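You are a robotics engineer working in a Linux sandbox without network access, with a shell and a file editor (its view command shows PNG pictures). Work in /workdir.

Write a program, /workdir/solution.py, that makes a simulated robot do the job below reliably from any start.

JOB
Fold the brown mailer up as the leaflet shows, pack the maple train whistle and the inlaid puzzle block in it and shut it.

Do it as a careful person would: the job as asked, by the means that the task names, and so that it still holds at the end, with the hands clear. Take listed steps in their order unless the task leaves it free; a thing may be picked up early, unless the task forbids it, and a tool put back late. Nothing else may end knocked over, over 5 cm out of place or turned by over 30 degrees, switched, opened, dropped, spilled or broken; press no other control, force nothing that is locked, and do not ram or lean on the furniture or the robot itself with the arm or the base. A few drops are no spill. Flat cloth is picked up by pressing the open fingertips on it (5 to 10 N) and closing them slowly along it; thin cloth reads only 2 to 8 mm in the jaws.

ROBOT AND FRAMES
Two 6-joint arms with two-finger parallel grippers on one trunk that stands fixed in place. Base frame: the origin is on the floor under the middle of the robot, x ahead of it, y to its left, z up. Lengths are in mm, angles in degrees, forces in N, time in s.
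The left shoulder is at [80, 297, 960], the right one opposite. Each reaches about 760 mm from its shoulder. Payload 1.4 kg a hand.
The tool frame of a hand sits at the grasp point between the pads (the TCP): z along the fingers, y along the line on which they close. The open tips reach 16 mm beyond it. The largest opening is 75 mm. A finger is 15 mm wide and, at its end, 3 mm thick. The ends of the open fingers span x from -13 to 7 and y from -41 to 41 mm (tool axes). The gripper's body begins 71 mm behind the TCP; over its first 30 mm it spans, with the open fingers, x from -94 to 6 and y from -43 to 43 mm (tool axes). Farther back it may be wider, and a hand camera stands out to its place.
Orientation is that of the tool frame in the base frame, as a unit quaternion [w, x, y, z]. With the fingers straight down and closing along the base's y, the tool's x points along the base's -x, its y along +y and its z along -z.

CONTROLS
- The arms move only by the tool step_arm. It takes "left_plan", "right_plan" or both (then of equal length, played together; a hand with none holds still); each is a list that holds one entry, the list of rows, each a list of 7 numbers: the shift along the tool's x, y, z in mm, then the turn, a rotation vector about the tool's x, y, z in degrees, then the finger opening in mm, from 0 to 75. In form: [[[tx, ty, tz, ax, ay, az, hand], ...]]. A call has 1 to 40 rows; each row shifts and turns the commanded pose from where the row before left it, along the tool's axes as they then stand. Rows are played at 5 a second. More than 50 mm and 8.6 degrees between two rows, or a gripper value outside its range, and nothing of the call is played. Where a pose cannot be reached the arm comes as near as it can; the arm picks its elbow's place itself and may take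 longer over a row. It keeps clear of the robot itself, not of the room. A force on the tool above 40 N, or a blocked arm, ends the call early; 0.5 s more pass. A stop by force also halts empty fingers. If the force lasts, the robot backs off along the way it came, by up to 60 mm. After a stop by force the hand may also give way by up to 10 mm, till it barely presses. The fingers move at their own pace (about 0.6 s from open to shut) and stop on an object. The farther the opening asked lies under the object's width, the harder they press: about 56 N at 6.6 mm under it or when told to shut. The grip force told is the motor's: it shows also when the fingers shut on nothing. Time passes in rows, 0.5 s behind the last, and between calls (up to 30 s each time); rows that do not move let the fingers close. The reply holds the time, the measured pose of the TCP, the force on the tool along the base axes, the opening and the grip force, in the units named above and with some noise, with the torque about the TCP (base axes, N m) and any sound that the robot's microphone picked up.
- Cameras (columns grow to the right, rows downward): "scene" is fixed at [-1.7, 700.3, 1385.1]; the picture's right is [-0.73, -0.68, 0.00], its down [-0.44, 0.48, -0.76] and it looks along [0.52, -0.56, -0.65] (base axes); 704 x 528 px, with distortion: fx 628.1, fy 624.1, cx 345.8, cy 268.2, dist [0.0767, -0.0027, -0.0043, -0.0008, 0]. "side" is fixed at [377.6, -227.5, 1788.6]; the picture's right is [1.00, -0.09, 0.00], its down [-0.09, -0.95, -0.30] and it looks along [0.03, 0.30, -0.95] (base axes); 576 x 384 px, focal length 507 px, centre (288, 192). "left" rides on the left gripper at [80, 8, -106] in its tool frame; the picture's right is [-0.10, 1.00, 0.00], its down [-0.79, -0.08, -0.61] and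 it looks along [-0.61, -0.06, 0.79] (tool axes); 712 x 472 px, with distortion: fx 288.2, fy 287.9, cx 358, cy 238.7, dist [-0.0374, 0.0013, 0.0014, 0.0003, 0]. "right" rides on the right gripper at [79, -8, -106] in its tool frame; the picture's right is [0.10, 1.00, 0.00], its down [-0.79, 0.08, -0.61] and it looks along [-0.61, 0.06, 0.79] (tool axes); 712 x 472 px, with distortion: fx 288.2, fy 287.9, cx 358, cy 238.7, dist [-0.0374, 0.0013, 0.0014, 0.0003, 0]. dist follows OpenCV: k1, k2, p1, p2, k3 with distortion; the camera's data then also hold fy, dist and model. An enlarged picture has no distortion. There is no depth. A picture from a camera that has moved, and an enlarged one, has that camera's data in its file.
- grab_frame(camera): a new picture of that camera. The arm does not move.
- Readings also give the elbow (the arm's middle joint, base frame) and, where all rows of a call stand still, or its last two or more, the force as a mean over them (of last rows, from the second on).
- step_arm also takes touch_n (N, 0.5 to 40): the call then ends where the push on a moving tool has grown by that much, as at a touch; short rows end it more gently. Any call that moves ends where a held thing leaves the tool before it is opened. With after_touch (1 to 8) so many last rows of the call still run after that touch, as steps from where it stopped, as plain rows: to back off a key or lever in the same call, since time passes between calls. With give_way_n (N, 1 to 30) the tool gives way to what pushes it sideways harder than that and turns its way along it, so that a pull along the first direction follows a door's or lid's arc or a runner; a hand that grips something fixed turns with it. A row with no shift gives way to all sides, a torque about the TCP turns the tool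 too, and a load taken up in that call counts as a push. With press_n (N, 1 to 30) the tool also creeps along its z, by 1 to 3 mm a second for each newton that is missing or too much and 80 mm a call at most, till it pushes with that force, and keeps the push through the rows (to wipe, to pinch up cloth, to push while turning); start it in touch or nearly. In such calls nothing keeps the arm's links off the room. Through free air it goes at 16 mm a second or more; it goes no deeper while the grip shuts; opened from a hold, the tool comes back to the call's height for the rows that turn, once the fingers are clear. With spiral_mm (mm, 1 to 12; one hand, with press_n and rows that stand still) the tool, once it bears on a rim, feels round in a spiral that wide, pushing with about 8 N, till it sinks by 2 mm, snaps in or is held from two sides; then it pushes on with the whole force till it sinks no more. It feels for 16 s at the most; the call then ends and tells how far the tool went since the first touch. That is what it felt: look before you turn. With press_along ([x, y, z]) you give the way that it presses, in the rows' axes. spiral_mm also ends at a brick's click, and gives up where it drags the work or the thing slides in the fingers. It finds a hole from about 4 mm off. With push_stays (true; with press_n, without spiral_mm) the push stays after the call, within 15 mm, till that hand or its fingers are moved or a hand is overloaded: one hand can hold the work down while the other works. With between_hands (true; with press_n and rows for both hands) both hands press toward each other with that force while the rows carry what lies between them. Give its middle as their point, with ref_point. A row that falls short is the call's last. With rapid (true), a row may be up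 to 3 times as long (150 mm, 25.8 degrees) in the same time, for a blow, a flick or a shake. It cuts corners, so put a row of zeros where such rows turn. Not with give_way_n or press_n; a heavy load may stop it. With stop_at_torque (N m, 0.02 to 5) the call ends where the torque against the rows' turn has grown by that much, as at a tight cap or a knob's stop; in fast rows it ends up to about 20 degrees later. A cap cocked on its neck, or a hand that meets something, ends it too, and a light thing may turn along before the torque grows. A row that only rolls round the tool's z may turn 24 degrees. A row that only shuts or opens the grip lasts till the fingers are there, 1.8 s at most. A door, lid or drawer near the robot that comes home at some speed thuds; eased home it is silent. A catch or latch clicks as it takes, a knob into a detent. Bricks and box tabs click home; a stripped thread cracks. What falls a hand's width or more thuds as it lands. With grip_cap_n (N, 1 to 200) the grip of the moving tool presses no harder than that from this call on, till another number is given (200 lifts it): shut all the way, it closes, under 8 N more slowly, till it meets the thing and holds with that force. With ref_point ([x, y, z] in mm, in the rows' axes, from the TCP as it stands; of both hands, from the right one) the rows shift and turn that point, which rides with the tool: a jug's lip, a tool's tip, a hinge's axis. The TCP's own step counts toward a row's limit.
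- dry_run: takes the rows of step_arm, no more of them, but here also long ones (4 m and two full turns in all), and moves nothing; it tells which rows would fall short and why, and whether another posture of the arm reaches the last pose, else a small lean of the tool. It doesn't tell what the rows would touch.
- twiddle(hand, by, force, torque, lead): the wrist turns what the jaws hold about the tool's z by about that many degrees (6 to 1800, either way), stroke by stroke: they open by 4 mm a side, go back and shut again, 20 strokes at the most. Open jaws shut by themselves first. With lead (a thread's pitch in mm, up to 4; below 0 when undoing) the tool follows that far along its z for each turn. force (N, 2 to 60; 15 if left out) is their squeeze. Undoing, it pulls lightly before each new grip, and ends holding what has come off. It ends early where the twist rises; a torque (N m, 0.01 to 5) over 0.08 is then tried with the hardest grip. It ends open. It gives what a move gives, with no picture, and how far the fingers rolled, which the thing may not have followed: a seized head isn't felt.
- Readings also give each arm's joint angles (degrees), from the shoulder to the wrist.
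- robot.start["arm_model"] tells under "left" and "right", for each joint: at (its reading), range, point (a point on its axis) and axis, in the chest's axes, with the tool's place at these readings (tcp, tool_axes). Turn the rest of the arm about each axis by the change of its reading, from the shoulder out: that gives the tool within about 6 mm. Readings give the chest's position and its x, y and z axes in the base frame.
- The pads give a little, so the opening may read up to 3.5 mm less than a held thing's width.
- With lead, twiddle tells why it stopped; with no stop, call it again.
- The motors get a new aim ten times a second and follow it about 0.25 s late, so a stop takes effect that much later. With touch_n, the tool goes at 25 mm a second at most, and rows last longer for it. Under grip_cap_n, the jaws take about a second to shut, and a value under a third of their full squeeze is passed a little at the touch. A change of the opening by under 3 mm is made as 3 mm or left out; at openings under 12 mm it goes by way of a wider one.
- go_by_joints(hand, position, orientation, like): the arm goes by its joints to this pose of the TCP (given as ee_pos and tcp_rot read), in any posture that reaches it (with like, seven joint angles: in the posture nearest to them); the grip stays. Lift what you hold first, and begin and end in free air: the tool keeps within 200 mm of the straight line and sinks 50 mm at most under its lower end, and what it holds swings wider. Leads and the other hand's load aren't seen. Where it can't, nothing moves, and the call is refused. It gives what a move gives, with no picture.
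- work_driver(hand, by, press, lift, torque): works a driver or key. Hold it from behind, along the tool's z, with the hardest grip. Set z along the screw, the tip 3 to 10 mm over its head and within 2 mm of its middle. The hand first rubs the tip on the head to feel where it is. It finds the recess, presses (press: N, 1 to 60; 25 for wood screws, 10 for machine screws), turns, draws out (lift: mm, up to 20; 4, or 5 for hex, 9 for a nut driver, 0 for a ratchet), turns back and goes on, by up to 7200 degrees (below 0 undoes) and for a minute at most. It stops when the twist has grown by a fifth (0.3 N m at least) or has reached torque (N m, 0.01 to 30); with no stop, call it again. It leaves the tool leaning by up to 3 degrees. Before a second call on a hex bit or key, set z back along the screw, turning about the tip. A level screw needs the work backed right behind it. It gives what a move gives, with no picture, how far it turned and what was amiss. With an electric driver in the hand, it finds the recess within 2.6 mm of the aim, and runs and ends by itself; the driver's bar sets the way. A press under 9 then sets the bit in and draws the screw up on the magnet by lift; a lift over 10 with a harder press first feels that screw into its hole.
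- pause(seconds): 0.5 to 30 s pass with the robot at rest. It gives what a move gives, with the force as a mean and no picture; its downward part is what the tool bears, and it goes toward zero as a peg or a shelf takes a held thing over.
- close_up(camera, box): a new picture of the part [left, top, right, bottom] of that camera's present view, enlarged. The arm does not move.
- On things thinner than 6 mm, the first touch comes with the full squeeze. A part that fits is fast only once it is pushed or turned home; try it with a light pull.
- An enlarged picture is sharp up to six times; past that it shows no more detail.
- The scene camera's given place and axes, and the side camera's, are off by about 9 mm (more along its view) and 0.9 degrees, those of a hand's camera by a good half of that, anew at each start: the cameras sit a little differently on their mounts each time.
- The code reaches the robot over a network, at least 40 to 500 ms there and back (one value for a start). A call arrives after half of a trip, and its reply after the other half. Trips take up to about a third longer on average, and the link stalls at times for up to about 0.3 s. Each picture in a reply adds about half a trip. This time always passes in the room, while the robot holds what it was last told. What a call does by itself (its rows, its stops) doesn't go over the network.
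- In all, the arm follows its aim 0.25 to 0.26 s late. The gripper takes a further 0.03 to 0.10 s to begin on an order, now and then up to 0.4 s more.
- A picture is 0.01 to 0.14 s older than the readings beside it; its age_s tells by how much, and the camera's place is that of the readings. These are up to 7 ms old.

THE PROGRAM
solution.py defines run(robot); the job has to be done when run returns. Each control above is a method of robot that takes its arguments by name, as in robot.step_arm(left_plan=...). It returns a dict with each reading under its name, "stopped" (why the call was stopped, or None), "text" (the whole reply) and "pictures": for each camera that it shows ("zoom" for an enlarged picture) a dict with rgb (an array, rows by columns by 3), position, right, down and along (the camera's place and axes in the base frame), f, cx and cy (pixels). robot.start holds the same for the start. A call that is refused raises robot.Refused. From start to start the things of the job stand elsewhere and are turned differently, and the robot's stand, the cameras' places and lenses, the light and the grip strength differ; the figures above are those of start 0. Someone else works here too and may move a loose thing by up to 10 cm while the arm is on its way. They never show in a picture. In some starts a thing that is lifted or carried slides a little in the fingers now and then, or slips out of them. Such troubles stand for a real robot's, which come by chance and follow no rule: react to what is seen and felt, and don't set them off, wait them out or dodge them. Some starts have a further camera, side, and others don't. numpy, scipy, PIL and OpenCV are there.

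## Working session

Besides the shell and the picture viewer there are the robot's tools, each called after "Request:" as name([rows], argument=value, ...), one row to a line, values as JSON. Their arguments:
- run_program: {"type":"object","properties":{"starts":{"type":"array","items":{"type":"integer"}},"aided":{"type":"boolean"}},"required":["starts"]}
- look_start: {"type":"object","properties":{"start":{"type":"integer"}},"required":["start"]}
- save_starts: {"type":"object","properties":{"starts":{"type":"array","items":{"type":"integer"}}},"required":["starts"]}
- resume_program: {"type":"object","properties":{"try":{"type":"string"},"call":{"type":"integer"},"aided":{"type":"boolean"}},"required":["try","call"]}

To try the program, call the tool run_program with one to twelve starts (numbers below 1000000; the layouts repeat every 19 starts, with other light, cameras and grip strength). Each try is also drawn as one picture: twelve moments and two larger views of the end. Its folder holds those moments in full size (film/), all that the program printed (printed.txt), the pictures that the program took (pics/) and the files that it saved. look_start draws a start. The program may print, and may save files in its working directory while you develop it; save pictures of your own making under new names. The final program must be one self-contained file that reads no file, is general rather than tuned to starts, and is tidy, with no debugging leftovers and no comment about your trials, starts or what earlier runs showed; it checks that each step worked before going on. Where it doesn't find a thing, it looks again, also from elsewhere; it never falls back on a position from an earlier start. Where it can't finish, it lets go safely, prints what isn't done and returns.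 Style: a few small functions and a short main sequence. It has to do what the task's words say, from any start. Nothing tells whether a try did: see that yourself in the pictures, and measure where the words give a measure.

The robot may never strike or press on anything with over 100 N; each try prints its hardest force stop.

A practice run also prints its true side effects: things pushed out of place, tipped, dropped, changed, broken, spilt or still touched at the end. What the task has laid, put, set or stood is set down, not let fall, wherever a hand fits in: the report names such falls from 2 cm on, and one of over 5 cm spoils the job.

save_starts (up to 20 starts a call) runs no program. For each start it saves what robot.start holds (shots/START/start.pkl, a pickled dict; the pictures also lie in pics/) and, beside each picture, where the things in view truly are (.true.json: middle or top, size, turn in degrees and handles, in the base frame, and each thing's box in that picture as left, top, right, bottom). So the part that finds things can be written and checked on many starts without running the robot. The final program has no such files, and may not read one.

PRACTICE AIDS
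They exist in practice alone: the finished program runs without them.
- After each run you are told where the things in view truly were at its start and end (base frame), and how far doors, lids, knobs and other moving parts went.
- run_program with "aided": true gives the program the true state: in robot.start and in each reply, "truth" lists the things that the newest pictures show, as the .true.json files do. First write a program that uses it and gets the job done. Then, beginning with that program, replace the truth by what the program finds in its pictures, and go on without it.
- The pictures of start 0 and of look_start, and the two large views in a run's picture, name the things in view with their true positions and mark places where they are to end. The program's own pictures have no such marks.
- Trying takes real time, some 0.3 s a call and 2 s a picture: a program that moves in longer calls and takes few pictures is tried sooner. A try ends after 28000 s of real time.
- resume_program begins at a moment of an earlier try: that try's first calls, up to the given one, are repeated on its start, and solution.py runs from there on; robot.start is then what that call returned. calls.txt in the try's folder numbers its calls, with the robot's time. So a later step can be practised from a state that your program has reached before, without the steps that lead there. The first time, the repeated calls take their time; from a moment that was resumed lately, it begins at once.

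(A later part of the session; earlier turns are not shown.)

Request:
run_program(starts=[19,20,21,22,23,24,25,26,27,29,34,37], aided=true)

```text
start 19: the program ran to its end; ended at 1326 s after 363 calls; force stops 0; side effects: toy mailer front is still touched; picture: runs/061_start19/film.png
truly, at the start (base frame, mm): brown mailer middle [315.0, 253.0, 741.0], turned -114.0 degrees; maple train whistle middle [444.0, -148.0, 752.0], turned -48.0 degrees; brown mailer inside top [318.0, 251.0, 743.0], turned -114.0 degrees; inlaid puzzle block middle [511.0, -93.0, 752.0], turned -55.0 degrees; brown mailer front wall middle [234.0, 290.0, 741.0], turned to 0.0 degrees (shut 90.0, open 0.0); brown mailer back wall middle [395.0, 216.0, 741.0], turned to -0.0 degrees (shut 90.0, open 0.0); brown mailer right outer wall middle [262.0, 136.0, 741.0], turned to -0.0 degrees (shut 90.0, open 0.0); brown mailer left outer wall middle [368.0, 370.0, 741.0], turned to -0.0 degrees (shut 90.0, open 0.0); brown mailer right front ear middle [185.0, 179.0, 741.0], turned to -0.0 degrees (shut 90.0, open 0.0); brown mailer right back ear middle [344.0, 107.0, 741.0], turned to 0.0 degrees (shut 90.0, open 0.0); brown mailer left front ear middle [285.0, 399.0, 741.0], turned to -0.0 degrees (shut 90.0, open 0.0); brown mailer right wall top middle [248.0, 107.0, 741.0], turned to 0.0 degrees (shut 90.0, open 0.0); brown mailer left back ear middle [444.0, 327.0, 741.0], turned to 0.0 degrees (shut 90.0, open 0.0); brown mailer left wall top middle [381.0, 400.0, 741.0], turned to 0.0 degrees (shut 90.0, open 0.0); brown mailer lid middle [474.0, 180.0, 741.0], turned to -0.0 degrees (shut 90.0, open 0.0); brown mailer right inner wall middle [235.0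, 77.0, 741.0], turned to 0.0 degrees (shut 90.0, open 0.0)
truly, at the end (base frame, mm): brown mailer middle [388.0, 198.0, 743.0], turned -92.0 degrees; maple train whistle middle [444.0, -148.0, 752.0], turned -48.0 degrees; brown mailer inside top [392.0, 198.0, 745.0], turned -92.0 degrees; inlaid puzzle block middle [511.0, -93.0, 752.0], turned -55.0 degrees; brown mailer front wall middle [327.0, 200.0, 771.0], turned to 88.1 degrees (shut 90.0, open 0.0); brown mailer left front ear middle [356.0, 294.0, 771.0], turned to 89.5 degrees (shut 90.0, open 0.0); brown mailer left inner wall middle [390.0, 290.0, 774.0], turned to 102.7 degrees (shut 90.0, open 0.0); brown mailer left wall top middle [389.0, 293.0, 803.0], turned to 76.4 degrees (shut 90.0, open 0.0); brown mailer left outer wall middle [390.0, 297.0, 773.0], turned to 89.7 degrees (shut 90.0, open 0.0); brown mailer left back ear middle [424.0, 292.0, 773.0], turned to 89.5 degrees (shut 90.0, open 0.0); brown mailer back wall middle [447.0, 196.0, 774.0], turned to 88.4 degrees (shut 90.0, open 0.0); brown mailer right front ear middle [350.0, 104.0, 772.0], turned to 88.7 degrees (shut 90.0, open 0.0); brown mailer lid middle [447.0, 196.0, 861.0], turned to -0.2 degrees (shut 90.0, open 0.0); brown mailer left lid wing middle [451.0, 305.0, 862.0], turned to 0.1 degrees (shut 90.0, open 0.0); brown mailer right inner wall middle [383.0, 93.0, 803.0], turned to 63.6 degrees (shut 90.0, open 0.0); brown mailer right back ear middle [417.0, 101.0, 773.0], turned to 87.4 degrees (shut 90.0, open 0.0)
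truly, parts that move: brown mailer front wall turns from 90 (shut) to 0 (open) degrees: 0 at the start, -1.4 to 137.5 on the way, 88.1 at the end; brown mailer back wall turns from 90 (shut) to 0 (open) degrees: -0 at the start, -0 to 141.1 on the way, 88.4 at the end; brown mailer right outer wall turns from 90 (shut) to 0 (open) degrees: -0 at the start, -0.9 to 90.4 on the way, 89.7 at the end; brown mailer left outer wall turns from 90 (shut) to 0 (open) degrees: -0 at the start, -0 to 90.5 on the way, 89.7 at the end; brown mailer right front ear turns from 90 (shut) to 0 (open) degrees: -0 at the start, -4.1 to 153.8 on the way, 88.7 at the end; brown mailer right back ear turns from 90 (shut) to 0 (open) degrees: 0 at the start, -38.6 to 146 on the way, 87.4 at the end; brown mailer left front ear turns from 90 (shut) to 0 (open) degrees: -0 at the start, -33.4 to 159.2 on the way, 89.5 at the end; brown mailer right wall top turns from 90 (shut) to 0 (open) degrees: 0 at the start, -0.1 to 71.6 on the way, 69.6 at the end
UNFINISHED the right side wall does not stay folded F=88 B=88 LO=90 LT=76 LI=103 Lf=90 Lb=90 RO=90 RT=70 RI=64 Rf=89 Rb=87 | [388. 198.  -2.] z743 t1

start 20: the program ran to its end; ended at 1946 s after 521 calls; force stops 0; side effects: none; picture: runs/061_start20/film.png
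truly, at the start (base frame, mm): brown mailer middle [330.0, 99.0, 741.0], turned -103.0 degrees; maple train whistle middle [310.0, -261.0, 752.0], turned 172.0 degrees; brown mailer inside top [334.0, 98.0, 743.0], turned -103.0 degrees; inlaid puzzle block middle [293.0, -346.0, 752.0], turned 165.0 degrees; order tray middle [302.0, -305.0, 746.0], turned 169.0 degrees; brown mailer right inner wall middle [289.0, -89.0, 741.0], turned to 0.0 degrees (shut 90.0, open 0.0); brown mailer right front ear middle [219.0, 0.0, 741.0], turned to -0.0 degrees (shut 90.0, open 0.0); brown mailer right outer wall middle [303.0, -26.0, 741.0], turned to -0.0 degrees (shut 90.0, open 0.0); brown mailer front wall middle [244.0, 118.0, 741.0], turned to 0.0 degrees (shut 90.0, open 0.0); brown mailer right wall top middle [296.0, -58.0, 741.0], turned to 0.0 degrees (shut 90.0, open 0.0); brown mailer right back ear middle [389.0, -38.0, 741.0], turned to 0.0 degrees (shut 90.0, open 0.0); brown mailer back wall middle [417.0, 80.0, 741.0], turned to -0.0 degrees (shut 90.0, open 0.0); brown mailer right lid wing middle [479.0, -45.0, 741.0], turned to 0.0 degrees (shut 90.0, open 0.0); brown mailer left front ear middle [272.0, 236.0, 741.0], turned to -0.0 degrees (shut 90.0, open 0.0); brown mailer left outer wall middle [358.0, 224.0, 741.0], turned to -0.0 degrees (shut 90.0, open 0.0); brown mailer lid middle [502.0, 61.0, 741.0], turned to -0.0 degrees (shut 90.0, open 0.0)
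truly, at the end (base frame, mm): brown mailer middle [409.0, 28.0, 741.0], turned -100.0 degrees; maple train whistle middle [310.0, -261.0, 752.0], turned 172.0 degrees; brown mailer inside top [413.0, 27.0, 743.0], turned -100.0 degrees; inlaid puzzle block middle [293.0, -346.0, 752.0], turned 165.0 degrees; order tray middle [302.0, -305.0, 746.0], turned 169.0 degrees; brown mailer left front ear middle [394.0, 127.0, 770.0], turned to 89.5 degrees (shut 90.0, open 0.0); brown mailer left wall top middle [426.0, 121.0, 801.0], turned to 79.5 degrees (shut 90.0, open 0.0); brown mailer left lid wing middle [487.0, 124.0, 859.0], turned to 1.0 degrees (shut 90.0, open 0.0)
truly, parts that move: brown mailer right inner wall turns from 90 (shut) to 0 (open) degrees: 0 at the start, -0.2 to 110.3 on the way, 100.4 at the end; brown mailer right front ear turns from 90 (shut) to 0 (open) degrees: -0 at the start, -3.5 to 156.7 on the way, 89.5 at the end; brown mailer right outer wall turns from 90 (shut) to 0 (open) degrees: -0 at the start, -0.3 to 90.5 on the way, 89.6 at the end; brown mailer front wall turns from 90 (shut) to 0 (open) degrees: 0 at the start, -0.2 to 137.1 on the way, 89.4 at the end; brown mailer right wall top turns from 90 (shut) to 0 (open) degrees: 0 at the start, -0.1 to 80.7 on the way, 78.8 at the end; brown mailer right back ear turns from 90 (shut) to 0 (open) degrees: 0 at the start, -28 to 152.8 on the way, 89.5 at the end; brown mailer back wall turns from 90 (shut) to 0 (open) degrees: -0 at the start, -0 to 146 on the way, 89.7 at the end; brown mailer right lid wing turns from 90 (shut) to 0 (open) degrees: 0 at the start, -1.5 to 0.3 on the way, -1.5 at the end
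UNFINISHED the mailer does not move to where it can be worked on F=89 B=90 LO=90 LT=80 LI=100 Lf=90 Lb=90 RO=90 RT=79 RI=100 Rf=90 Rb=90 | [409.  28. -10.] z741 t0

start 21: the program ran to its end; ended at 714 s after 195 calls; force stops 0; side effects: none; picture: runs/061_start21/film.png
truly, at the start (base frame, mm): brown mailer middle [371.0, 273.0, 741.0], turned -82.0 degrees; maple train whistle middle [478.0, -200.0, 752.0], turned -73.0 degrees; brown mailer inside top [375.0, 273.0, 743.0], turned -82.0 degrees; inlaid puzzle block middle [562.0, -179.0, 752.0], turned -80.0 degrees; brown mailer front wall middle [283.0, 261.0, 741.0], turned to 0.0 degrees (shut 90.0, open 0.0); brown mailer left front ear middle [268.0, 381.0, 741.0], turned to -0.0 degrees (shut 90.0, open 0.0); brown mailer left outer wall middle [353.0, 400.0, 741.0], turned to -0.0 degrees (shut 90.0, open 0.0); brown mailer back wall middle [459.0, 285.0, 741.0], turned to -0.0 degrees (shut 90.0, open 0.0); brown mailer right front ear middle [301.0, 141.0, 741.0], turned to -0.0 degrees (shut 90.0, open 0.0); brown mailer right outer wall middle [388.0, 146.0, 741.0], turned to -0.0 degrees (shut 90.0, open 0.0); brown mailer left wall top middle [349.0, 432.0, 741.0], turned to 0.0 degrees (shut 90.0, open 0.0); brown mailer left back ear middle [441.0, 405.0, 741.0], turned to 0.0 degrees (shut 90.0, open 0.0); brown mailer right wall top middle [393.0, 114.0, 741.0], turned to 0.0 degrees (shut 90.0, open 0.0); brown mailer right back ear middle [474.0, 165.0, 741.0], turned to 0.0 degrees (shut 90.0, open 0.0); brown mailer left inner wall middle [344.0, 464.0, 741.0], turned to 0.0 degrees (shut 90.0, open 0.0); brown mailer right inner wall middle [397.0, 82.0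, 741.0], turned to 0.0 degrees (shut 90.0, open 0.0)
truly, at the end (base frame, mm): brown mailer middle [368.0, 71.0, 742.0], turned 25.0 degrees; maple train whistle middle [478.0, -200.0, 752.0], turned -73.0 degrees; brown mailer inside top [366.0, 75.0, 743.0], turned 25.0 degrees; inlaid puzzle block middle [562.0, -179.0, 752.0], turned -80.0 degrees; brown mailer tuck flap middle [264.0, 290.0, 822.0], turned to 0.1 degrees (shut 90.0, open 0.0); brown mailer lid middle [297.0, 221.0, 788.0], turned to 0.2 degrees (shut 90.0, open 0.0); brown mailer right lid wing middle [395.0, 268.0, 789.0], turned to 0.3 degrees (shut 90.0, open 0.0); brown mailer left lid wing middle [198.0, 175.0, 789.0], turned to 1.2 degrees (shut 90.0, open 0.0); brown mailer back wall middle [331.0, 149.0, 753.0], turned to 23.5 degrees (shut 90.0, open 0.0); brown mailer right back ear middle [421.0, 178.0, 777.0], turned to 92.6 degrees (shut 90.0, open 0.0); brown mailer left back ear middle [222.0, 96.0, 753.0], turned to 0.5 degrees (shut 90.0, open 0.0)
truly, parts that move: brown mailer front wall turns from 90 (shut) to 0 (open) degrees: 0 at the start, 0 to 0.4 on the way, 0.4 at the end; brown mailer left front ear turns from 90 (shut) to 0 (open) degrees: -0 at the start, -0 to 0.4 on the way, 0.4 at the end; brown mailer left outer wall turns from 90 (shut) to 0 (open) degrees: -0 at the start, -0 to 0.6 on the way, 0.1 at the end; brown mailer back wall turns from 90 (shut) to 0 (open) degrees: -0 at the start, -0 to 59.6 on the way, 23.5 at the end; brown mailer right front ear turns from 90 (shut) to 0 (open) degrees: -0 at the start, -0 to 0.9 on the way, 0.8 at the end; brown mailer right outer wall turns from 90 (shut) to 0 (open) degrees: -0 at the start, -0 to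 1 on the way, 0.1 at the end; brown mailer left wall top turns from 90 (shut) to 0 (open) degrees: 0 at the start, 0 to 0.3 on the way, 0.2 at the end; brown mailer left back ear turns from 90 (shut) to 0 (open) degrees: 0 at the start, 0 to 0.5 on the way, 0.5 at the end
UNFINISHED the back wall does not stand B=24 Rb=93 | [368.  71. -65.] z742 t0

start 22: the program ran to its end; ended at 1817 s after 471 calls; force stops 0; side effects: none; picture: runs/061_start22/film.png
truly, at the start (base frame, mm): brown mailer middle [468.0, 237.0, 741.0], turned -53.0 degrees; maple train whistle middle [461.0, -94.0, 752.0], turned -146.0 degrees; brown mailer inside top [471.0, 239.0, 743.0], turned -53.0 degrees; inlaid puzzle block middle [506.0, -168.0, 752.0], turned -153.0 degrees; brown mailer left front ear middle [325.0, 280.0, 741.0], turned to -0.0 degrees (shut 90.0, open 0.0); brown mailer left outer wall middle [391.0, 339.0, 741.0], turned to -0.0 degrees (shut 90.0, open 0.0); brown mailer left wall top middle [371.0, 365.0, 741.0], turned to 0.0 degrees (shut 90.0, open 0.0); brown mailer front wall middle [398.0, 183.0, 741.0], turned to 0.0 degrees (shut 90.0, open 0.0); brown mailer left inner wall middle [351.0, 390.0, 741.0], turned to 0.0 degrees (shut 90.0, open 0.0); brown mailer left back ear middle [464.0, 386.0, 741.0], turned to 0.0 degrees (shut 90.0, open 0.0); brown mailer back wall middle [539.0, 291.0, 741.0], turned to -0.0 degrees (shut 90.0, open 0.0); brown mailer right front ear middle [472.0, 88.0, 741.0], turned to -0.0 degrees (shut 90.0, open 0.0); brown mailer right outer wall middle [546.0, 135.0, 741.0], turned to -0.0 degrees (shut 90.0, open 0.0); brown mailer left lid wing middle [543.0, 430.0, 741.0], turned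 to 0.0 degrees (shut 90.0, open 0.0); brown mailer lid middle [608.0, 343.0, 741.0], turned to -0.0 degrees (shut 90.0, open 0.0); brown mailer right wall top middle [566.0, 109.0, 741.0], turned to 0.0 degrees (shut 90.0, open 0.0)
truly, at the end (base frame, mm): brown mailer middle [396.0, 57.0, 741.0], turned -108.0 degrees; maple train whistle middle [464.0, -96.0, 752.0], turned -146.0 degrees; brown mailer inside top [399.0, 56.0, 743.0], turned -108.0 degrees; inlaid puzzle block middle [508.0, -171.0, 752.0], turned -153.0 degrees; brown mailer left front ear middle [393.0, 158.0, 770.0], turned to 89.5 degrees (shut 90.0, open 0.0); brown mailer left wall top middle [425.0, 147.0, 801.0], turned to 77.8 degrees (shut 90.0, open 0.0); brown mailer left lid wing middle [484.0, 143.0, 859.0], turned to 0.2 degrees (shut 90.0, open 0.0); brown mailer left outer wall middle [426.0, 151.0, 771.0], turned to 89.7 degrees (shut 90.0, open 0.0); brown mailer left inner wall middle [424.0, 144.0, 773.0], turned to 101.3 degrees (shut 90.0, open 0.0)
truly, parts that move: brown mailer left front ear turns from 90 (shut) to 0 (open) degrees: -0 at the start, -0 to 161.8 on the way, 89.5 at the end; brown mailer left outer wall turns from 90 (shut) to 0 (open) degrees: -0 at the start, -0 to 90.5 on the way, 89.7 at the end; brown mailer left wall top turns from 90 (shut) to 0 (open) degrees: 0 at the start, -0.1 to 79.5 on the way, 77.8 at the end; brown mailer front wall turns from 90 (shut) to 0 (open) degrees: 0 at the start, -0.6 to 106.8 on the way, 89.4 at the end; brown mailer left inner wall turns from 90 (shut) to 0 (open) degrees: 0 at the start, -0.1 to 110.1 on the way, 101.3 at the end; brown mailer left back ear turns from 90 (shut) to 0 (open) degrees: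 0 at the start, -32.3 to 150 on the way, 89.5 at the end; brown mailer back wall turns from 90 (shut) to 0 (open) degrees: -0 at the start, -0.5 to 148.5 on the way, 90.2 at the end; brown mailer right front ear turns from 90 (shut) to 0 (open) degrees: -0 at the start, -10.2 to 152.5 on the way, 89.5 at the end
UNFINISHED the mailer does not move to where it can be worked on F=89 B=90 LO=90 LT=78 LI=101 Lf=90 Lb=90 RO=90 RT=76 RI=103 Rf=90 Rb=90 | [396.  57. -18.] z741 t0

start 23: the program ran to its end; ended at 1655 s after 453 calls; force stops 0; side effects: none; picture: runs/061_start23/film.png
truly, at the start (base frame, mm): brown mailer middle [332.0, 276.0, 741.0], turned -74.0 degrees; maple train whistle middle [468.0, -176.0, 752.0], turned -11.0 degrees; brown mailer inside top [336.0, 277.0, 743.0], turned -74.0 degrees; inlaid puzzle block middle [489.0, -92.0, 752.0], turned -18.0 degrees; brown mailer front wall middle [248.0, 251.0, 741.0], turned to 0.0 degrees (shut 90.0, open 0.0); brown mailer right outer wall middle [368.0, 153.0, 741.0], turned to -0.0 degrees (shut 90.0, open 0.0); brown mailer right front ear middle [282.0, 135.0, 741.0], turned to -0.0 degrees (shut 90.0, open 0.0); brown mailer back wall middle [418.0, 300.0, 741.0], turned to -0.0 degrees (shut 90.0, open 0.0); brown mailer right wall top middle [377.0, 121.0, 741.0], turned to 0.0 degrees (shut 90.0, open 0.0); brown mailer right back ear middle [450.0, 184.0, 741.0], turned to 0.0 degrees (shut 90.0, open 0.0); brown mailer right inner wall middle [386.0, 90.0, 741.0], turned to 0.0 degrees (shut 90.0, open 0.0); brown mailer left outer wall middle [297.0, 399.0, 741.0], turned to -0.0 degrees (shut 90.0, open 0.0); brown mailer left front ear middle [215.0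, 368.0, 741.0], turned to -0.0 degrees (shut 90.0, open 0.0); brown mailer left back ear middle [383.0, 416.0, 741.0], turned to 0.0 degrees (shut 90.0, open 0.0); brown mailer left wall top middle [288.0, 430.0, 741.0], turned to 0.0 degrees (shut 90.0, open 0.0); brown mailer lid middle [501.0, 324.0, 741.0], turned to -0.0 degrees (shut 90.0, open 0.0)
truly, at the end (base frame, mm): brown mailer middle [387.0, 70.0, 741.0], turned -108.0 degrees; maple train whistle middle [469.0, -177.0, 752.0], turned -12.0 degrees; brown mailer inside top [391.0, 69.0, 743.0], turned -108.0 degrees; inlaid puzzle block middle [491.0, -93.0, 752.0], turned -19.0 degrees; brown mailer left front ear middle [385.0, 172.0, 771.0], turned to 89.5 degrees (shut 90.0, open 0.0); brown mailer left wall top middle [417.0, 161.0, 801.0], turned to 78.3 degrees (shut 90.0, open 0.0); brown mailer left lid wing middle [478.0, 155.0, 859.0], turned to 0.4 degrees (shut 90.0, open 0.0); brown mailer left outer wall middle [418.0, 164.0, 771.0], turned to 89.6 degrees (shut 90.0, open 0.0); brown mailer left inner wall middle [416.0, 157.0, 773.0], turned to 100.9 degrees (shut 90.0, open 0.0); brown mailer front wall middle [330.0, 90.0, 771.0], turned to 87.3 degrees (shut 90.0, open 0.0); brown mailer left back ear middle [449.0, 150.0, 770.0], turned to 89.5 degrees (shut 90.0, open 0.0)
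truly, parts that move: brown mailer front wall turns from 90 (shut) to 0 (open) degrees: 0 at the start, -0.8 to 110.4 on the way, 87.3 at the end; brown mailer right outer wall turns from 90 (shut) to 0 (open) degrees: -0 at the start, -0 to 90.4 on the way, 89.7 at the end; brown mailer right front ear turns from 90 (shut) to 0 (open) degrees: -0 at the start, -5.8 to 151.4 on the way, 89.5 at the end; brown mailer back wall turns from 90 (shut) to 0 (open) degrees: -0 at the start, -0 to 148 on the way, 89.4 at the end; brown mailer right wall top turns from 90 (shut) to 0 (open) degrees: 0 at the start, 0 to 77 on the way, 77 at the end; brown mailer right back ear turns from 90 (shut) to 0 (open) degrees: 0 at the start, -27.8 to 152 on the way, 89.5 at the end; brown mailer right inner wall turns from 90 (shut) to 0 (open) degrees: 0 at the start, 0 to 109.2 on the way, 102.2 at the end; brown mailer left outer wall turns from 90 (shut) to 0 (open) degrees: -0 at the start, -0 to 90.5 on the way, 89.6 at the end
UNFINISHED the mailer does not move to where it can be worked on F=87 B=89 LO=90 LT=78 LI=101 Lf=90 Lb=90 RO=90 RT=77 RI=102 Rf=90 Rb=90 | [387.  70. -18.] z741 t0

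start 24: the program ran to its end; ended at 835 s after 216 calls; force stops 0; side effects: none; picture: runs/061_start24/film.png
truly, at the start (base frame, mm): brown mailer middle [389.0, 175.0, 741.0], turned -127.0 degrees; maple train whistle middle [487.0, -255.0, 752.0], turned -12.0 degrees; brown mailer inside top [392.0, 173.0, 743.0], turned -127.0 degrees; inlaid puzzle block middle [510.0, -171.0, 752.0], turned -19.0 degrees; brown mailer right outer wall middle [312.0, 73.0, 741.0], turned to -0.0 degrees (shut 90.0, open 0.0); brown mailer right front ear middle [246.0, 131.0, 741.0], turned to -0.0 degrees (shut 90.0, open 0.0); brown mailer right wall top middle [292.0, 47.0, 741.0], turned to 0.0 degrees (shut 90.0, open 0.0); brown mailer front wall middle [319.0, 228.0, 741.0], turned to 0.0 degrees (shut 90.0, open 0.0); brown mailer right inner wall middle [272.0, 21.0, 741.0], turned to 0.0 degrees (shut 90.0, open 0.0); brown mailer right back ear middle [385.0, 26.0, 741.0], turned to 0.0 degrees (shut 90.0, open 0.0); brown mailer back wall middle [460.0, 122.0, 741.0], turned to -0.0 degrees (shut 90.0, open 0.0); brown mailer left front ear middle [392.0, 324.0, 741.0], turned to -0.0 degrees (shut 90.0, open 0.0); brown mailer left outer wall middle [466.0, 277.0, 741.0], turned to -0.0 degrees (shut 90.0, open 0.0); brown mailer right lid wing middle [464.0, -18.0, 741.0], turned to 0.0 degrees (shut 90.0, open 0.0); brown mailer lid middle [529.0, 69.0, 741.0], turned to -0.0 degrees (shut 90.0, open 0.0); brown mailer left back ear middle [532.0, 219.0, 741.0], turned to 0.0 degrees (shut 90.0, open 0.0)
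truly, at the end (base frame, mm): brown mailer middle [488.0, 242.0, 778.0], turned -163.0 degrees; maple train whistle middle [487.0, -255.0, 752.0], turned -12.0 degrees; brown mailer inside top [489.0, 238.0, 777.0], turned -163.0 degrees; inlaid puzzle block middle [510.0, -171.0, 752.0], turned -19.0 degrees; brown mailer right front ear middle [353.0, 273.0, 832.0], turned to 0.7 degrees (shut 90.0, open 0.0); brown mailer front wall middle [468.0, 309.0, 832.0], turned to 0.2 degrees (shut 90.0, open 0.0); brown mailer right inner wall middle [303.0, 187.0, 779.0], turned to -0.0 degrees (shut 90.0, open 0.0); brown mailer right wall top middle [334.0, 196.0, 778.0], turned to -0.2 degrees (shut 90.0, open 0.0); brown mailer right outer wall middle [365.0, 205.0, 778.0], turned to 0.5 degrees (shut 90.0, open 0.0); brown mailer left front ear middle [585.0, 342.0, 831.0], turned to 0.1 degrees (shut 90.0, open 0.0); brown mailer right back ear middle [396.0, 136.0, 752.0], turned to 24.1 degrees (shut 90.0, open 0.0); order tray middle [499.0, -212.0, 746.0], turned -15.0 degrees
truly, parts that move: brown mailer right outer wall turns from 90 (shut) to 0 (open) degrees: -0 at the start, -0 to 0.8 on the way, 0.5 at the end; brown mailer right front ear turns from 90 (shut) to 0 (open) degrees: -0 at the start, -0 to 0.7 on the way, 0.7 at the end; brown mailer right wall top turns from 90 (shut) to 0 (open) degrees: 0 at the start, -0.2 to 0 on the way, -0.2 at the end; brown mailer front wall turns from 90 (shut) to 0 (open) degrees: 0 at the start, 0 to 0.2 on the way, 0.2 at the end; brown mailer right inner wall turns from 90 (shut) to 0 (open) degrees: 0 at the start, 0 to 0 on the way, -0 at the end; brown mailer right back ear turns from 90 (shut) to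 0 (open) degrees: 0 at the start, 0 to 68.5 on the way, 24.1 at the end; brown mailer back wall turns from 90 (shut) to 0 (open) degrees: -0 at the start, -0 to 80.8 on the way, 37.3 at the end; brown mailer left front ear turns from 90 (shut) to 0 (open) degrees: -0 at the start, -0 to 0.1 on the way, 0.1 at the end
UNFINISHED the back wall does not stand B=37 Lb=4 Rb=24 | [488. 242. -73.] z778 t38

start 25: the program ran to its end; ended at 1596 s after 466 calls; force stops 0; side effects: none; picture: runs/061_start25/film.png
truly, at the start (base frame, mm): brown mailer middle [397.0, 57.0, 741.0], turned -103.0 degrees; maple train whistle middle [540.0, -360.0, 752.0], turned -71.0 degrees; brown mailer inside top [401.0, 56.0, 743.0], turned -103.0 degrees; inlaid puzzle block middle [623.0, -336.0, 752.0], turned -78.0 degrees; brown mailer left inner wall middle [441.0, 245.0, 741.0], turned to 0.0 degrees (shut 90.0, open 0.0); brown mailer left wall top middle [434.0, 213.0, 741.0], turned to 0.0 degrees (shut 90.0, open 0.0); brown mailer left front ear middle [340.0, 194.0, 741.0], turned to -0.0 degrees (shut 90.0, open 0.0); brown mailer left outer wall middle [426.0, 181.0, 741.0], turned to -0.0 degrees (shut 90.0, open 0.0); brown mailer left back ear middle [510.0, 155.0, 741.0], turned to 0.0 degrees (shut 90.0, open 0.0); brown mailer front wall middle [311.0, 76.0, 741.0], turned to 0.0 degrees (shut 90.0, open 0.0)
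truly, at the end (base frame, mm): brown mailer middle [403.0, 32.0, 741.0], turned -105.0 degrees; maple train whistle middle [540.0, -360.0, 752.0], turned -71.0 degrees; brown mailer inside top [407.0, 31.0, 743.0], turned -105.0 degrees; inlaid puzzle block middle [623.0, -336.0, 752.0], turned -78.0 degrees; brown mailer left front ear middle [396.0, 132.0, 770.0], turned to 89.5 degrees (shut 90.0, open 0.0); brown mailer left wall top middle [428.0, 124.0, 801.0], turned to 79.3 degrees (shut 90.0, open 0.0); brown mailer left lid wing middle [488.0, 122.0, 859.0], turned to 0.1 degrees (shut 90.0, open 0.0); brown mailer left outer wall middle [429.0, 127.0, 771.0], turned to 89.6 degrees (shut 90.0, open 0.0); brown mailer left inner wall middle [427.0, 120.0, 773.0], turned to 99.9 degrees (shut 90.0, open 0.0)
truly, parts that move: brown mailer left inner wall turns from 90 (shut) to 0 (open) degrees: 0 at the start, -0.4 to 110.6 on the way, 99.9 at the end; brown mailer left wall top turns from 90 (shut) to 0 (open) degrees: 0 at the start, -0.3 to 81.4 on the way, 79.3 at the end; brown mailer left front ear turns from 90 (shut) to 0 (open) degrees: -0 at the start, -34.4 to 156.4 on the way, 89.5 at the end; brown mailer left outer wall turns from 90 (shut) to 0 (open) degrees: -0 at the start, -0 to 90.5 on the way, 89.6 at the end; brown mailer left back ear turns from 90 (shut) to 0 (open) degrees: 0 at the start, -26.5 to 150.6 on the way, 89.5 at the end; brown mailer front wall turns from 90 (shut) to 0 (open) degrees: 0 at the start, -0.3 to 137.9 on the way, 89.4 at the end; brown mailer right inner wall turns from 90 (shut) to 0 (open) degrees: 0 at the start, 0 to 108.7 on the way, 100.5 at the end; brown mailer back wall turns from 90 (shut)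 to 0 (open) degrees: -0 at the start, -0.4 to 146.7 on the way, 89.8 at the end
UNFINISHED the mailer does not move to where it can be worked on F=89 B=90 LO=90 LT=79 LI=100 Lf=90 Lb=90 RO=90 RT=79 RI=100 Rf=90 Rb=90 | [403.  32. -15.] z741 t0

start 26: the program ran to its end; ended at 1192 s after 329 calls; force stops 0; side effects: toy mailer front is still touched; picture: runs/061_start26/film.png
truly, at the start (base frame, mm): brown mailer middle [264.0, 111.0, 741.0], turned -87.0 degrees; maple train whistle middle [251.0, -220.0, 752.0], turned -139.0 degrees; brown mailer inside top [268.0, 112.0, 743.0], turned -87.0 degrees; inlaid puzzle block middle [305.0, -288.0, 752.0], turned -146.0 degrees; brown mailer back wall middle [352.0, 115.0, 741.0], turned to -0.0 degrees (shut 90.0, open 0.0); brown mailer right back ear middle [356.0, -6.0, 741.0], turned to 0.0 degrees (shut 90.0, open 0.0); brown mailer right outer wall middle [269.0, -16.0, 741.0], turned to -0.0 degrees (shut 90.0, open 0.0); brown mailer lid middle [439.0, 119.0, 741.0], turned to -0.0 degrees (shut 90.0, open 0.0); brown mailer front wall middle [175.0, 107.0, 741.0], turned to 0.0 degrees (shut 90.0, open 0.0); brown mailer left back ear middle [345.0, 236.0, 741.0], turned to 0.0 degrees (shut 90.0, open 0.0); brown mailer right wall top middle [271.0, -49.0, 741.0], turned to 0.0 degrees (shut 90.0, open 0.0); brown mailer right lid wing middle [445.0, 11.0, 741.0], turned to 0.0 degrees (shut 90.0, open 0.0); brown mailer left outer wall middle [258.0, 239.0, 741.0], turned to -0.0 degrees (shut 90.0, open 0.0); brown mailer right front ear middle [182.0, -13.0, 741.0], turned to -0.0 degrees (shut 90.0, open 0.0); brown mailer left lid wing middle [435.0, 228.0,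 741.0], turned to 0.0 degrees (shut 90.0, open 0.0); brown mailer right inner wall middle [272.0, -81.0, 741.0], turned to 0.0 degrees (shut 90.0, open 0.0)
truly, at the end (base frame, mm): brown mailer middle [395.0, 189.0, 741.0], turned -90.0 degrees; maple train whistle middle [251.0, -220.0, 752.0], turned -139.0 degrees; brown mailer inside top [399.0, 189.0, 743.0], turned -90.0 degrees; inlaid puzzle block middle [305.0, -288.0, 752.0], turned -146.0 degrees; brown mailer front wall middle [334.0, 190.0, 771.0], turned to 87.1 degrees (shut 90.0, open 0.0); brown mailer right front ear middle [360.0, 96.0, 771.0], turned to 93.6 degrees (shut 90.0, open 0.0); brown mailer right back ear middle [434.0, 92.0, 775.0], turned to 85.6 degrees (shut 90.0, open 0.0); brown mailer right outer wall middle [394.0, 61.0, 742.0], turned to 0.6 degrees (shut 90.0, open 0.0); brown mailer back wall middle [461.0, 189.0, 770.0], turned to 76.8 degrees (shut 90.0, open 0.0); brown mailer left front ear middle [361.0, 285.0, 771.0], turned to 89.5 degrees (shut 90.0, open 0.0); brown mailer right wall top middle [394.0, 29.0, 742.0], turned to 0.6 degrees (shut 90.0, open 0.0); brown mailer left inner wall middle [396.0, 297.0, 805.0], turned to 70.7 degrees (shut 90.0, open 0.0); brown mailer lid middle [481.0, 189.0, 855.0], turned to -0.4 degrees (shut 90.0, open 0.0); brown mailer left outer wall middle [396.0, 306.0, 765.0], turned to 52.0 degrees (shut 90.0, open 0.0); brown mailer left back ear middle [436.0, 285.0, 775.0], turned to 88.4 degrees (shut 90.0, open 0.0); brown mailer right inner wall middle [394.0, -4.0, 743.0], turned to 0.4 degrees (shut 90.0, open 0.0)
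truly, parts that move: brown mailer back wall turns from 90 (shut) to 0 (open) degrees: -0 at the start, -0.2 to 134.9 on the way, 76.8 at the end; brown mailer right back ear turns from 90 (shut) to 0 (open) degrees: 0 at the start, 0 to 145.9 on the way, 85.6 at the end; brown mailer right outer wall turns from 90 (shut) to 0 (open) degrees: -0 at the start, -0.1 to 4.9 on the way, 0.6 at the end; brown mailer lid turns from 90 (shut) to 0 (open) degrees: -0 at the start, -2.6 to 0.3 on the way, -0.4 at the end; brown mailer front wall turns from 90 (shut) to 0 (open) degrees: 0 at the start, -1.1 to 136.5 on the way, 87.1 at the end; brown mailer left back ear turns from 90 (shut) to 0 (open) degrees: 0 at the start, -33.9 to 157.3 on the way, 88.4 at the end; brown mailer right wall top turns from 90 (shut) to 0 (open) degrees: 0 at the start, 0 to 0.7 on the way, 0.6 at the end; brown mailer right lid wing turns from 90 (shut) to 0 (open) degrees: 0 at the start, -5.1 to 0.2 on the way, -1 at the end
UNFINISHED the left side wall does not stay folded F=87 B=77 LO=52 LT=37 LI=71 Lf=90 Lb=88 Rf=94 Rb=86 | [395. 189.   0.] z741 t0

start 27: the program ran to its end; ended at 930 s after 292 calls; force stops 0; side effects: none; picture: runs/061_start27/film.png
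truly, at the start (base frame, mm): brown mailer middle [329.0, 240.0, 741.0], turned -68.0 degrees; maple train whistle middle [450.0, -77.0, 752.0], turned -133.0 degrees; brown mailer inside top [333.0, 241.0, 743.0], turned -68.0 degrees; inlaid puzzle block middle [511.0, -139.0, 752.0], turned -140.0 degrees; brown mailer front wall middle [248.0, 207.0, 741.0], turned to 0.0 degrees (shut 90.0, open 0.0); brown mailer back wall middle [412.0, 273.0, 741.0], turned to -0.0 degrees (shut 90.0, open 0.0); brown mailer left outer wall middle [282.0, 358.0, 741.0], turned to -0.0 degrees (shut 90.0, open 0.0); brown mailer left front ear middle [203.0, 319.0, 741.0], turned to -0.0 degrees (shut 90.0, open 0.0); brown mailer right outer wall middle [377.0, 121.0, 741.0], turned to -0.0 degrees (shut 90.0, open 0.0); brown mailer right front ear middle [294.0, 95.0, 741.0], turned to -0.0 degrees (shut 90.0, open 0.0); brown mailer left back ear middle [365.0, 384.0, 741.0], turned to 0.0 degrees (shut 90.0, open 0.0); brown mailer left wall top middle [269.0, 389.0, 741.0], turned to 0.0 degrees (shut 90.0, open 0.0); brown mailer right back ear middle [456.0, 160.0, 741.0], turned to 0.0 degrees (shut 90.0, open 0.0); brown mailer right wall top middle [390.0, 90.0, 741.0], turned to 0.0 degrees (shut 90.0, open 0.0); brown mailer left inner wall middle [257.0, 419.0, 741.0], turned to 0.0 degrees (shut 90.0, open 0.0); brown mailer lid middle [492.0, 305.0, 741.0], turned to -0.0 degrees (shut 90.0, open 0.0)
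truly, at the end (base frame, mm): brown mailer middle [242.0, 81.0, 742.0], turned -34.0 degrees; maple train whistle middle [464.0, -95.0, 752.0], turned -130.0 degrees; brown mailer inside top [244.0, 84.0, 743.0], turned -34.0 degrees; inlaid puzzle block middle [527.0, -154.0, 752.0], turned -137.0 degrees; brown mailer left lid wing middle [220.0, 242.0, 839.0], turned to -13.6 degrees (shut 90.0, open 0.0); brown mailer tuck flap middle [336.0, 220.0, 907.0], turned to -0.0 degrees (shut 90.0, open 0.0); brown mailer lid middle [307.0, 177.0, 842.0], turned to -18.2 degrees (shut 90.0, open 0.0); brown mailer left back ear middle [181.0, 207.0, 767.0], turned to -3.9 degrees (shut 90.0, open 0.0); brown mailer left inner wall middle [82.0, 190.0, 742.0], turned to 0.2 degrees (shut 90.0, open 0.0); brown mailer back wall middle [281.0, 138.0, 769.0], turned to 69.4 degrees (shut 90.0, open 0.0); brown mailer left wall top middle [109.0, 171.0, 742.0], turned to 0.2 degrees (shut 90.0, open 0.0); brown mailer left outer wall middle [136.0, 153.0, 742.0], turned to 0.6 degrees (shut 90.0, open 0.0); brown mailer right lid wing middle [397.0, 116.0, 843.0], turned to 0.2 degrees (shut 90.0, open 0.0)
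truly, parts that move: brown mailer front wall turns from 90 (shut) to 0 (open) degrees: 0 at the start, -0.1 to 0.4 on the way, 0.2 at the end; brown mailer back wall turns from 90 (shut) to 0 (open) degrees: -0 at the start, -0 to 144.4 on the way, 69.4 at the end; brown mailer left outer wall turns from 90 (shut) to 0 (open) degrees: -0 at the start, -0 to 1.1 on the way, 0.6 at the end; brown mailer left front ear turns from 90 (shut) to 0 (open) degrees: -0 at the start, -0 to 1.2 on the way, 0.9 at the end; brown mailer right outer wall turns from 90 (shut) to 0 (open) degrees: -0 at the start, -20.7 to 4.4 on the way, -0.5 at the end; brown mailer right front ear turns from 90 (shut) to 0 (open) degrees: -0 at the start, -24.9 to 4.1 on the way, -0.6 at the end; brown mailer left back ear turns from 90 (shut) to 0 (open) degrees: 0 at the start, -21 to 0.9 on the way, -3.9 at the end; brown mailer left wall top turns from 90 (shut) to 0 (open) degrees: 0 at the start, 0 to 0.3 on the way, 0.2 at the end
UNFINISHED the mailer does not move to where it can be worked on B=69 lid=-18 Lb=-4 LW=-14 Rb=-4 | [242.  81.  56.] z742 t0

start 29: the program ran to its end; ended at 1169 s after 334 calls; force stops 0; side effects: toy mailer front is still touched; picture: runs/061_start29/film.png
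truly, at the start (base frame, mm): brown mailer middle [467.0, 205.0, 741.0], turned -58.0 degrees; maple train whistle middle [543.0, -120.0, 752.0], turned 130.0 degrees; brown mailer inside top [470.0, 207.0, 743.0], turned -58.0 degrees; inlaid puzzle block middle [473.0, -172.0, 752.0], turned 123.0 degrees; brown mailer left inner wall middle [364.0, 368.0, 741.0], turned to 0.0 degrees (shut 90.0, open 0.0); brown mailer left wall top middle [381.0, 341.0, 741.0], turned to 0.0 degrees (shut 90.0, open 0.0); brown mailer left outer wall middle [398.0, 313.0, 741.0], turned to -0.0 degrees (shut 90.0, open 0.0); brown mailer left back ear middle [476.0, 354.0, 741.0], turned to 0.0 degrees (shut 90.0, open 0.0); brown mailer left front ear middle [328.0, 261.0, 741.0], turned to -0.0 degrees (shut 90.0, open 0.0); brown mailer left lid wing middle [558.0, 391.0, 741.0], turned to 0.0 degrees (shut 90.0, open 0.0); order tray middle [507.0, -147.0, 746.0], turned 127.0 degrees; brown mailer back wall middle [542.0, 252.0, 741.0], turned to -0.0 degrees (shut 90.0, open 0.0)
truly, at the end (base frame, mm): brown mailer middle [398.0, 197.0, 741.0], turned -84.0 degrees; maple train whistle middle [521.0, -124.0, 752.0], turned 137.0 degrees; brown mailer inside top [402.0, 197.0, 743.0], turned -84.0 degrees; inlaid puzzle block middle [459.0, -184.0, 752.0], turned 130.0 degrees; brown mailer front wall middle [337.0, 191.0, 771.0], turned to 86.0 degrees (shut 90.0, open 0.0); brown mailer right front ear middle [373.0, 99.0, 771.0], turned to 90.4 degrees (shut 90.0, open 0.0); brown mailer right back ear middle [444.0, 105.0, 773.0], turned to 88.3 degrees (shut 90.0, open 0.0); brown mailer right outer wall middle [411.0, 70.0, 742.0], turned to 0.4 degrees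 (shut 90.0, open 0.0); brown mailer back wall middle [461.0, 203.0, 771.0], turned to 81.9 degrees (shut 90.0, open 0.0); brown mailer left front ear middle [354.0, 288.0, 771.0], turned to 90.4 degrees (shut 90.0, open 0.0); brown mailer right wall top middle [414.0, 37.0, 742.0], turned to 0.1 degrees (shut 90.0, open 0.0); brown mailer lid middle [473.0, 204.0, 857.0], turned to -0.1 degrees (shut 90.0, open 0.0); brown mailer right lid wing middle [484.0, 96.0, 858.0], turned to 0.3 degrees (shut 90.0, open 0.0); brown mailer right inner wall middle [417.0, 5.0, 742.0], turned to 0.0 degrees (shut 90.0, open 0.0); brown mailer left back ear middle [426.0, 295.0, 773.0], turned to 90.1 degrees (shut 90.0, open 0.0); brown mailer left outer wall middle [386.0, 324.0, 742.0], turned to 0.8 degrees (shut 90.0, open 0.0)
truly, parts that move: brown mailer left inner wall turns from 90 (shut) to 0 (open) degrees: 0 at the start, -0.1 to 0 on the way, -0.1 at the end; brown mailer left wall top turns from 90 (shut) to 0 (open) degrees: 0 at the start, -0.1 to 0.1 on the way, 0.1 at the end; brown mailer left outer wall turns from 90 (shut) to 0 (open) degrees: -0 at the start, -0 to 2.1 on the way, 0.8 at the end; brown mailer left back ear turns from 90 (shut) to 0 (open) degrees: 0 at the start, -25.9 to 151.3 on the way, 90.1 at the end; brown mailer left front ear turns from 90 (shut) to 0 (open) degrees: -0 at the start, -0 to 158.1 on the way, 90.4 at the end; brown mailer left lid wing turns from 90 (shut) to 0 (open) degrees: 0 at the start, -0.5 to 0.3 on the way, -0.3 at the end; brown mailer back wall turns from 90 (shut) to 0 (open) degrees: -0 at the start, -0.2 to 147.4 on the way, 81.9 at the end; brown mailer front wall turns from 90 (shut) to 0 (open) degrees: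 0 at the start, -1 to 110 on the way, 86 at the end
UNFINISHED the left side wall does not stay folded F=86 B=82 Lf=90 Lb=90 Rf=90 Rb=88 | [398. 197.   6.] z741 t0

start 34: the program ran to its end; ended at 1665 s after 486 calls; force stops 0; side effects: none; picture: runs/061_start34/film.png
truly, at the start (base frame, mm): brown mailer middle [418.0, 30.0, 741.0], turned -86.0 degrees; maple train whistle middle [463.0, -294.0, 752.0], turned 124.0 degrees; brown mailer inside top [422.0, 31.0, 743.0], turned -86.0 degrees; inlaid puzzle block middle [389.0, -339.0, 752.0], turned 117.0 degrees; brown mailer front wall middle [330.0, 24.0, 741.0], turned to 0.0 degrees (shut 90.0, open 0.0); brown mailer left front ear middle [323.0, 145.0, 741.0], turned to -0.0 degrees (shut 90.0, open 0.0); brown mailer left outer wall middle [409.0, 158.0, 741.0], turned to -0.0 degrees (shut 90.0, open 0.0); brown mailer left wall top middle [407.0, 191.0, 741.0], turned to 0.0 degrees (shut 90.0, open 0.0); brown mailer right front ear middle [339.0, -96.0, 741.0], turned to -0.0 degrees (shut 90.0, open 0.0); brown mailer left inner wall middle [405.0, 223.0, 741.0], turned to 0.0 degrees (shut 90.0, open 0.0); brown mailer back wall middle [507.0, 37.0, 741.0], turned to -0.0 degrees (shut 90.0, open 0.0); brown mailer left back ear middle [497.0, 157.0, 741.0], turned to 0.0 degrees (shut 90.0, open 0.0); brown mailer right outer wall middle [427.0, -97.0, 741.0], turned to -0.0 degrees (shut 90.0, open 0.0); brown mailer right wall top middle [429.0, -130.0, 741.0], turned to 0.0 degrees (shut 90.0, open 0.0); brown mailer right back ear middle [513.0, -84.0, 741.0], turned to 0.0 degrees (shut 90.0, open 0.0); brown mailer right inner wall middle [431.0, -162.0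, 741.0], turned to 0.0 degrees (shut 90.0, open 0.0)
truly, at the end (base frame, mm): brown mailer middle [395.0, 37.0, 741.0], turned -105.0 degrees; maple train whistle middle [466.0, -309.0, 752.0], turned 120.0 degrees; brown mailer inside top [399.0, 36.0, 743.0], turned -105.0 degrees; inlaid puzzle block middle [388.0, -349.0, 752.0], turned 113.0 degrees; order tray middle [426.0, -331.0, 746.0], turned 117.0 degrees; brown mailer left front ear middle [386.0, 137.0, 771.0], turned to 89.5 degrees (shut 90.0, open 0.0)
truly, parts that move: brown mailer front wall turns from 90 (shut) to 0 (open) degrees: 0 at the start, -0.9 to 137.4 on the way, 88 at the end; brown mailer left front ear turns from 90 (shut) to 0 (open) degrees: -0 at the start, -32.9 to 150.4 on the way, 89.5 at the end; brown mailer left outer wall turns from 90 (shut) to 0 (open) degrees: -0 at the start, -0 to 90.5 on the way, 89.6 at the end; brown mailer left wall top turns from 90 (shut) to 0 (open) degrees: 0 at the start, -0.1 to 80.9 on the way, 78.7 at the end; brown mailer right front ear turns from 90 (shut) to 0 (open) degrees: -0 at the start, -3.9 to 163.2 on the way, 89.5 at the end; brown mailer left inner wall turns from 90 (shut) to 0 (open) degrees: 0 at the start, 0 to 109.7 on the way, 100.5 at the end; brown mailer back wall turns from 90 (shut) to 0 (open) degrees: -0 at the start, -0.3 to 147.7 on the way, 88.7 at the end; brown mailer left back ear turns from 90 (shut) to 0 (open) degrees: 0 at the start, -28.8 to 150.5 on the way, 89.5 at the end
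UNFINISHED the mailer does not move to where it can be worked on F=88 B=89 LO=90 LT=79 LI=100 Lf=90 Lb=90 RO=90 RT=76 RI=104 Rf=90 Rb=90 | [395.  37. -15.] z741 t0

start 37: the program ran to its end; ended at 1347 s after 399 calls; force stops 1, the hardest at 40 N; side effects: toy mailer front is still touched; picture: runs/061_start37/film.png
truly, at the start (base frame, mm): brown mailer middle [276.0, 164.0, 741.0], turned -64.0 degrees; maple train whistle middle [346.0, -246.0, 752.0], turned -117.0 degrees; brown mailer inside top [279.0, 166.0, 743.0], turned -64.0 degrees; inlaid puzzle block middle [421.0, -289.0, 752.0], turned -124.0 degrees; brown mailer right outer wall middle [332.0, 50.0, 741.0], turned to -0.0 degrees (shut 90.0, open 0.0); brown mailer right wall top middle [347.0, 20.0, 741.0], turned to 0.0 degrees (shut 90.0, open 0.0); brown mailer right back ear middle [407.0, 94.0, 741.0], turned to 0.0 degrees (shut 90.0, open 0.0); brown mailer right front ear middle [251.0, 17.0, 741.0], turned to -0.0 degrees (shut 90.0, open 0.0); brown mailer back wall middle [355.0, 204.0, 741.0], turned to -0.0 degrees (shut 90.0, open 0.0); brown mailer right inner wall middle [361.0, -9.0, 741.0], turned to 0.0 degrees (shut 90.0, open 0.0); brown mailer front wall middle [196.0, 125.0, 741.0], turned to 0.0 degrees (shut 90.0, open 0.0); brown mailer right lid wing middle [482.0, 145.0, 741.0], turned to 0.0 degrees (shut 90.0, open 0.0); brown mailer lid middle [433.0, 242.0, 741.0], turned to -0.0 degrees (shut 90.0, open 0.0); brown mailer left outer wall middle [219.0, 279.0, 741.0], turned to -0.0 degrees (shut 90.0, open 0.0); brown mailer left back ear middle [300.0, 312.0, 741.0], turned to 0.0 degrees (shut 90.0, open 0.0); brown mailer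 left front ear middle [144.0, 234.0, 741.0], turned to -0.0 degrees (shut 90.0, open 0.0)
truly, at the end (base frame, mm): brown mailer middle [395.0, 191.0, 741.0], turned -88.0 degrees; maple train whistle middle [346.0, -246.0, 752.0], turned -117.0 degrees; brown mailer inside top [399.0, 191.0, 743.0], turned -88.0 degrees; inlaid puzzle block middle [421.0, -289.0, 752.0], turned -124.0 degrees; brown mailer front wall middle [334.0, 189.0, 771.0], turned to 86.6 degrees (shut 90.0, open 0.0); brown mailer right front ear middle [365.0, 94.0, 771.0], turned to 87.9 degrees (shut 90.0, open 0.0); brown mailer right back ear middle [437.0, 98.0, 774.0], turned to 90.4 degrees (shut 90.0, open 0.0); brown mailer right outer wall middle [400.0, 63.0, 742.0], turned to 0.6 degrees (shut 90.0, open 0.0); brown mailer back wall middle [459.0, 194.0, 771.0], turned to 80.5 degrees (shut 90.0, open 0.0); brown mailer left front ear middle [357.0, 285.0, 771.0], turned to 89.5 degrees (shut 90.0, open 0.0); brown mailer right wall top middle [402.0, 31.0, 742.0], turned to 0.4 degrees (shut 90.0, open 0.0); brown mailer left inner wall middle [391.0, 298.0, 804.0], turned to 70.8 degrees (shut 90.0, open 0.0); brown mailer lid middle [473.0, 195.0, 856.0], turned to 0.0 degrees (shut 90.0, open 0.0); brown mailer left outer wall middle [390.0, 308.0, 765.0], turned to 51.9 degrees (shut 90.0, open 0.0); brown mailer left back ear middle [429.0, 289.0, 774.0], turned to 86.1 degrees (shut 90.0, open 0.0); brown mailer right inner wall middle [403.0, -2.0, 743.0], turned to 0.2 degrees (shut 90.0, open 0.0)
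truly, parts that move: brown mailer right outer wall turns from 90 (shut) to 0 (open) degrees: -0 at the start, -0 to 5.6 on the way, 0.6 at the end; brown mailer right wall top turns from 90 (shut) to 0 (open) degrees: 0 at the start, -0.3 to 0.4 on the way, 0.4 at the end; brown mailer right back ear turns from 90 (shut) to 0 (open) degrees: 0 at the start, -34.4 to 151.4 on the way, 90.4 at the end; brown mailer right front ear turns from 90 (shut) to 0 (open) degrees: -0 at the start, -8 to 147.7 on the way, 87.9 at the end; brown mailer back wall turns from 90 (shut) to 0 (open) degrees: -0 at the start, -0 to 138.3 on the way, 80.5 at the end; brown mailer right inner wall turns from 90 (shut) to 0 (open) degrees: 0 at the start, -0.4 to 0.2 on the way, 0.2 at the end; brown mailer front wall turns from 90 (shut) to 0 (open) degrees: 0 at the start, -0.1 to 120.8 on the way, 86.6 at the end; brown mailer right lid wing turns from 90 (shut) to 0 (open) degrees: 0 at the start, 0 to 0.2 on the way, 0.1 at the end
UNFINISHED the left side wall does not stay folded F=87 B=80 LO=52 LT=39 LI=71 Lf=90 Lb=86 Rf=88 Rb=90 | [395. 191.   2.] z741 t0
```

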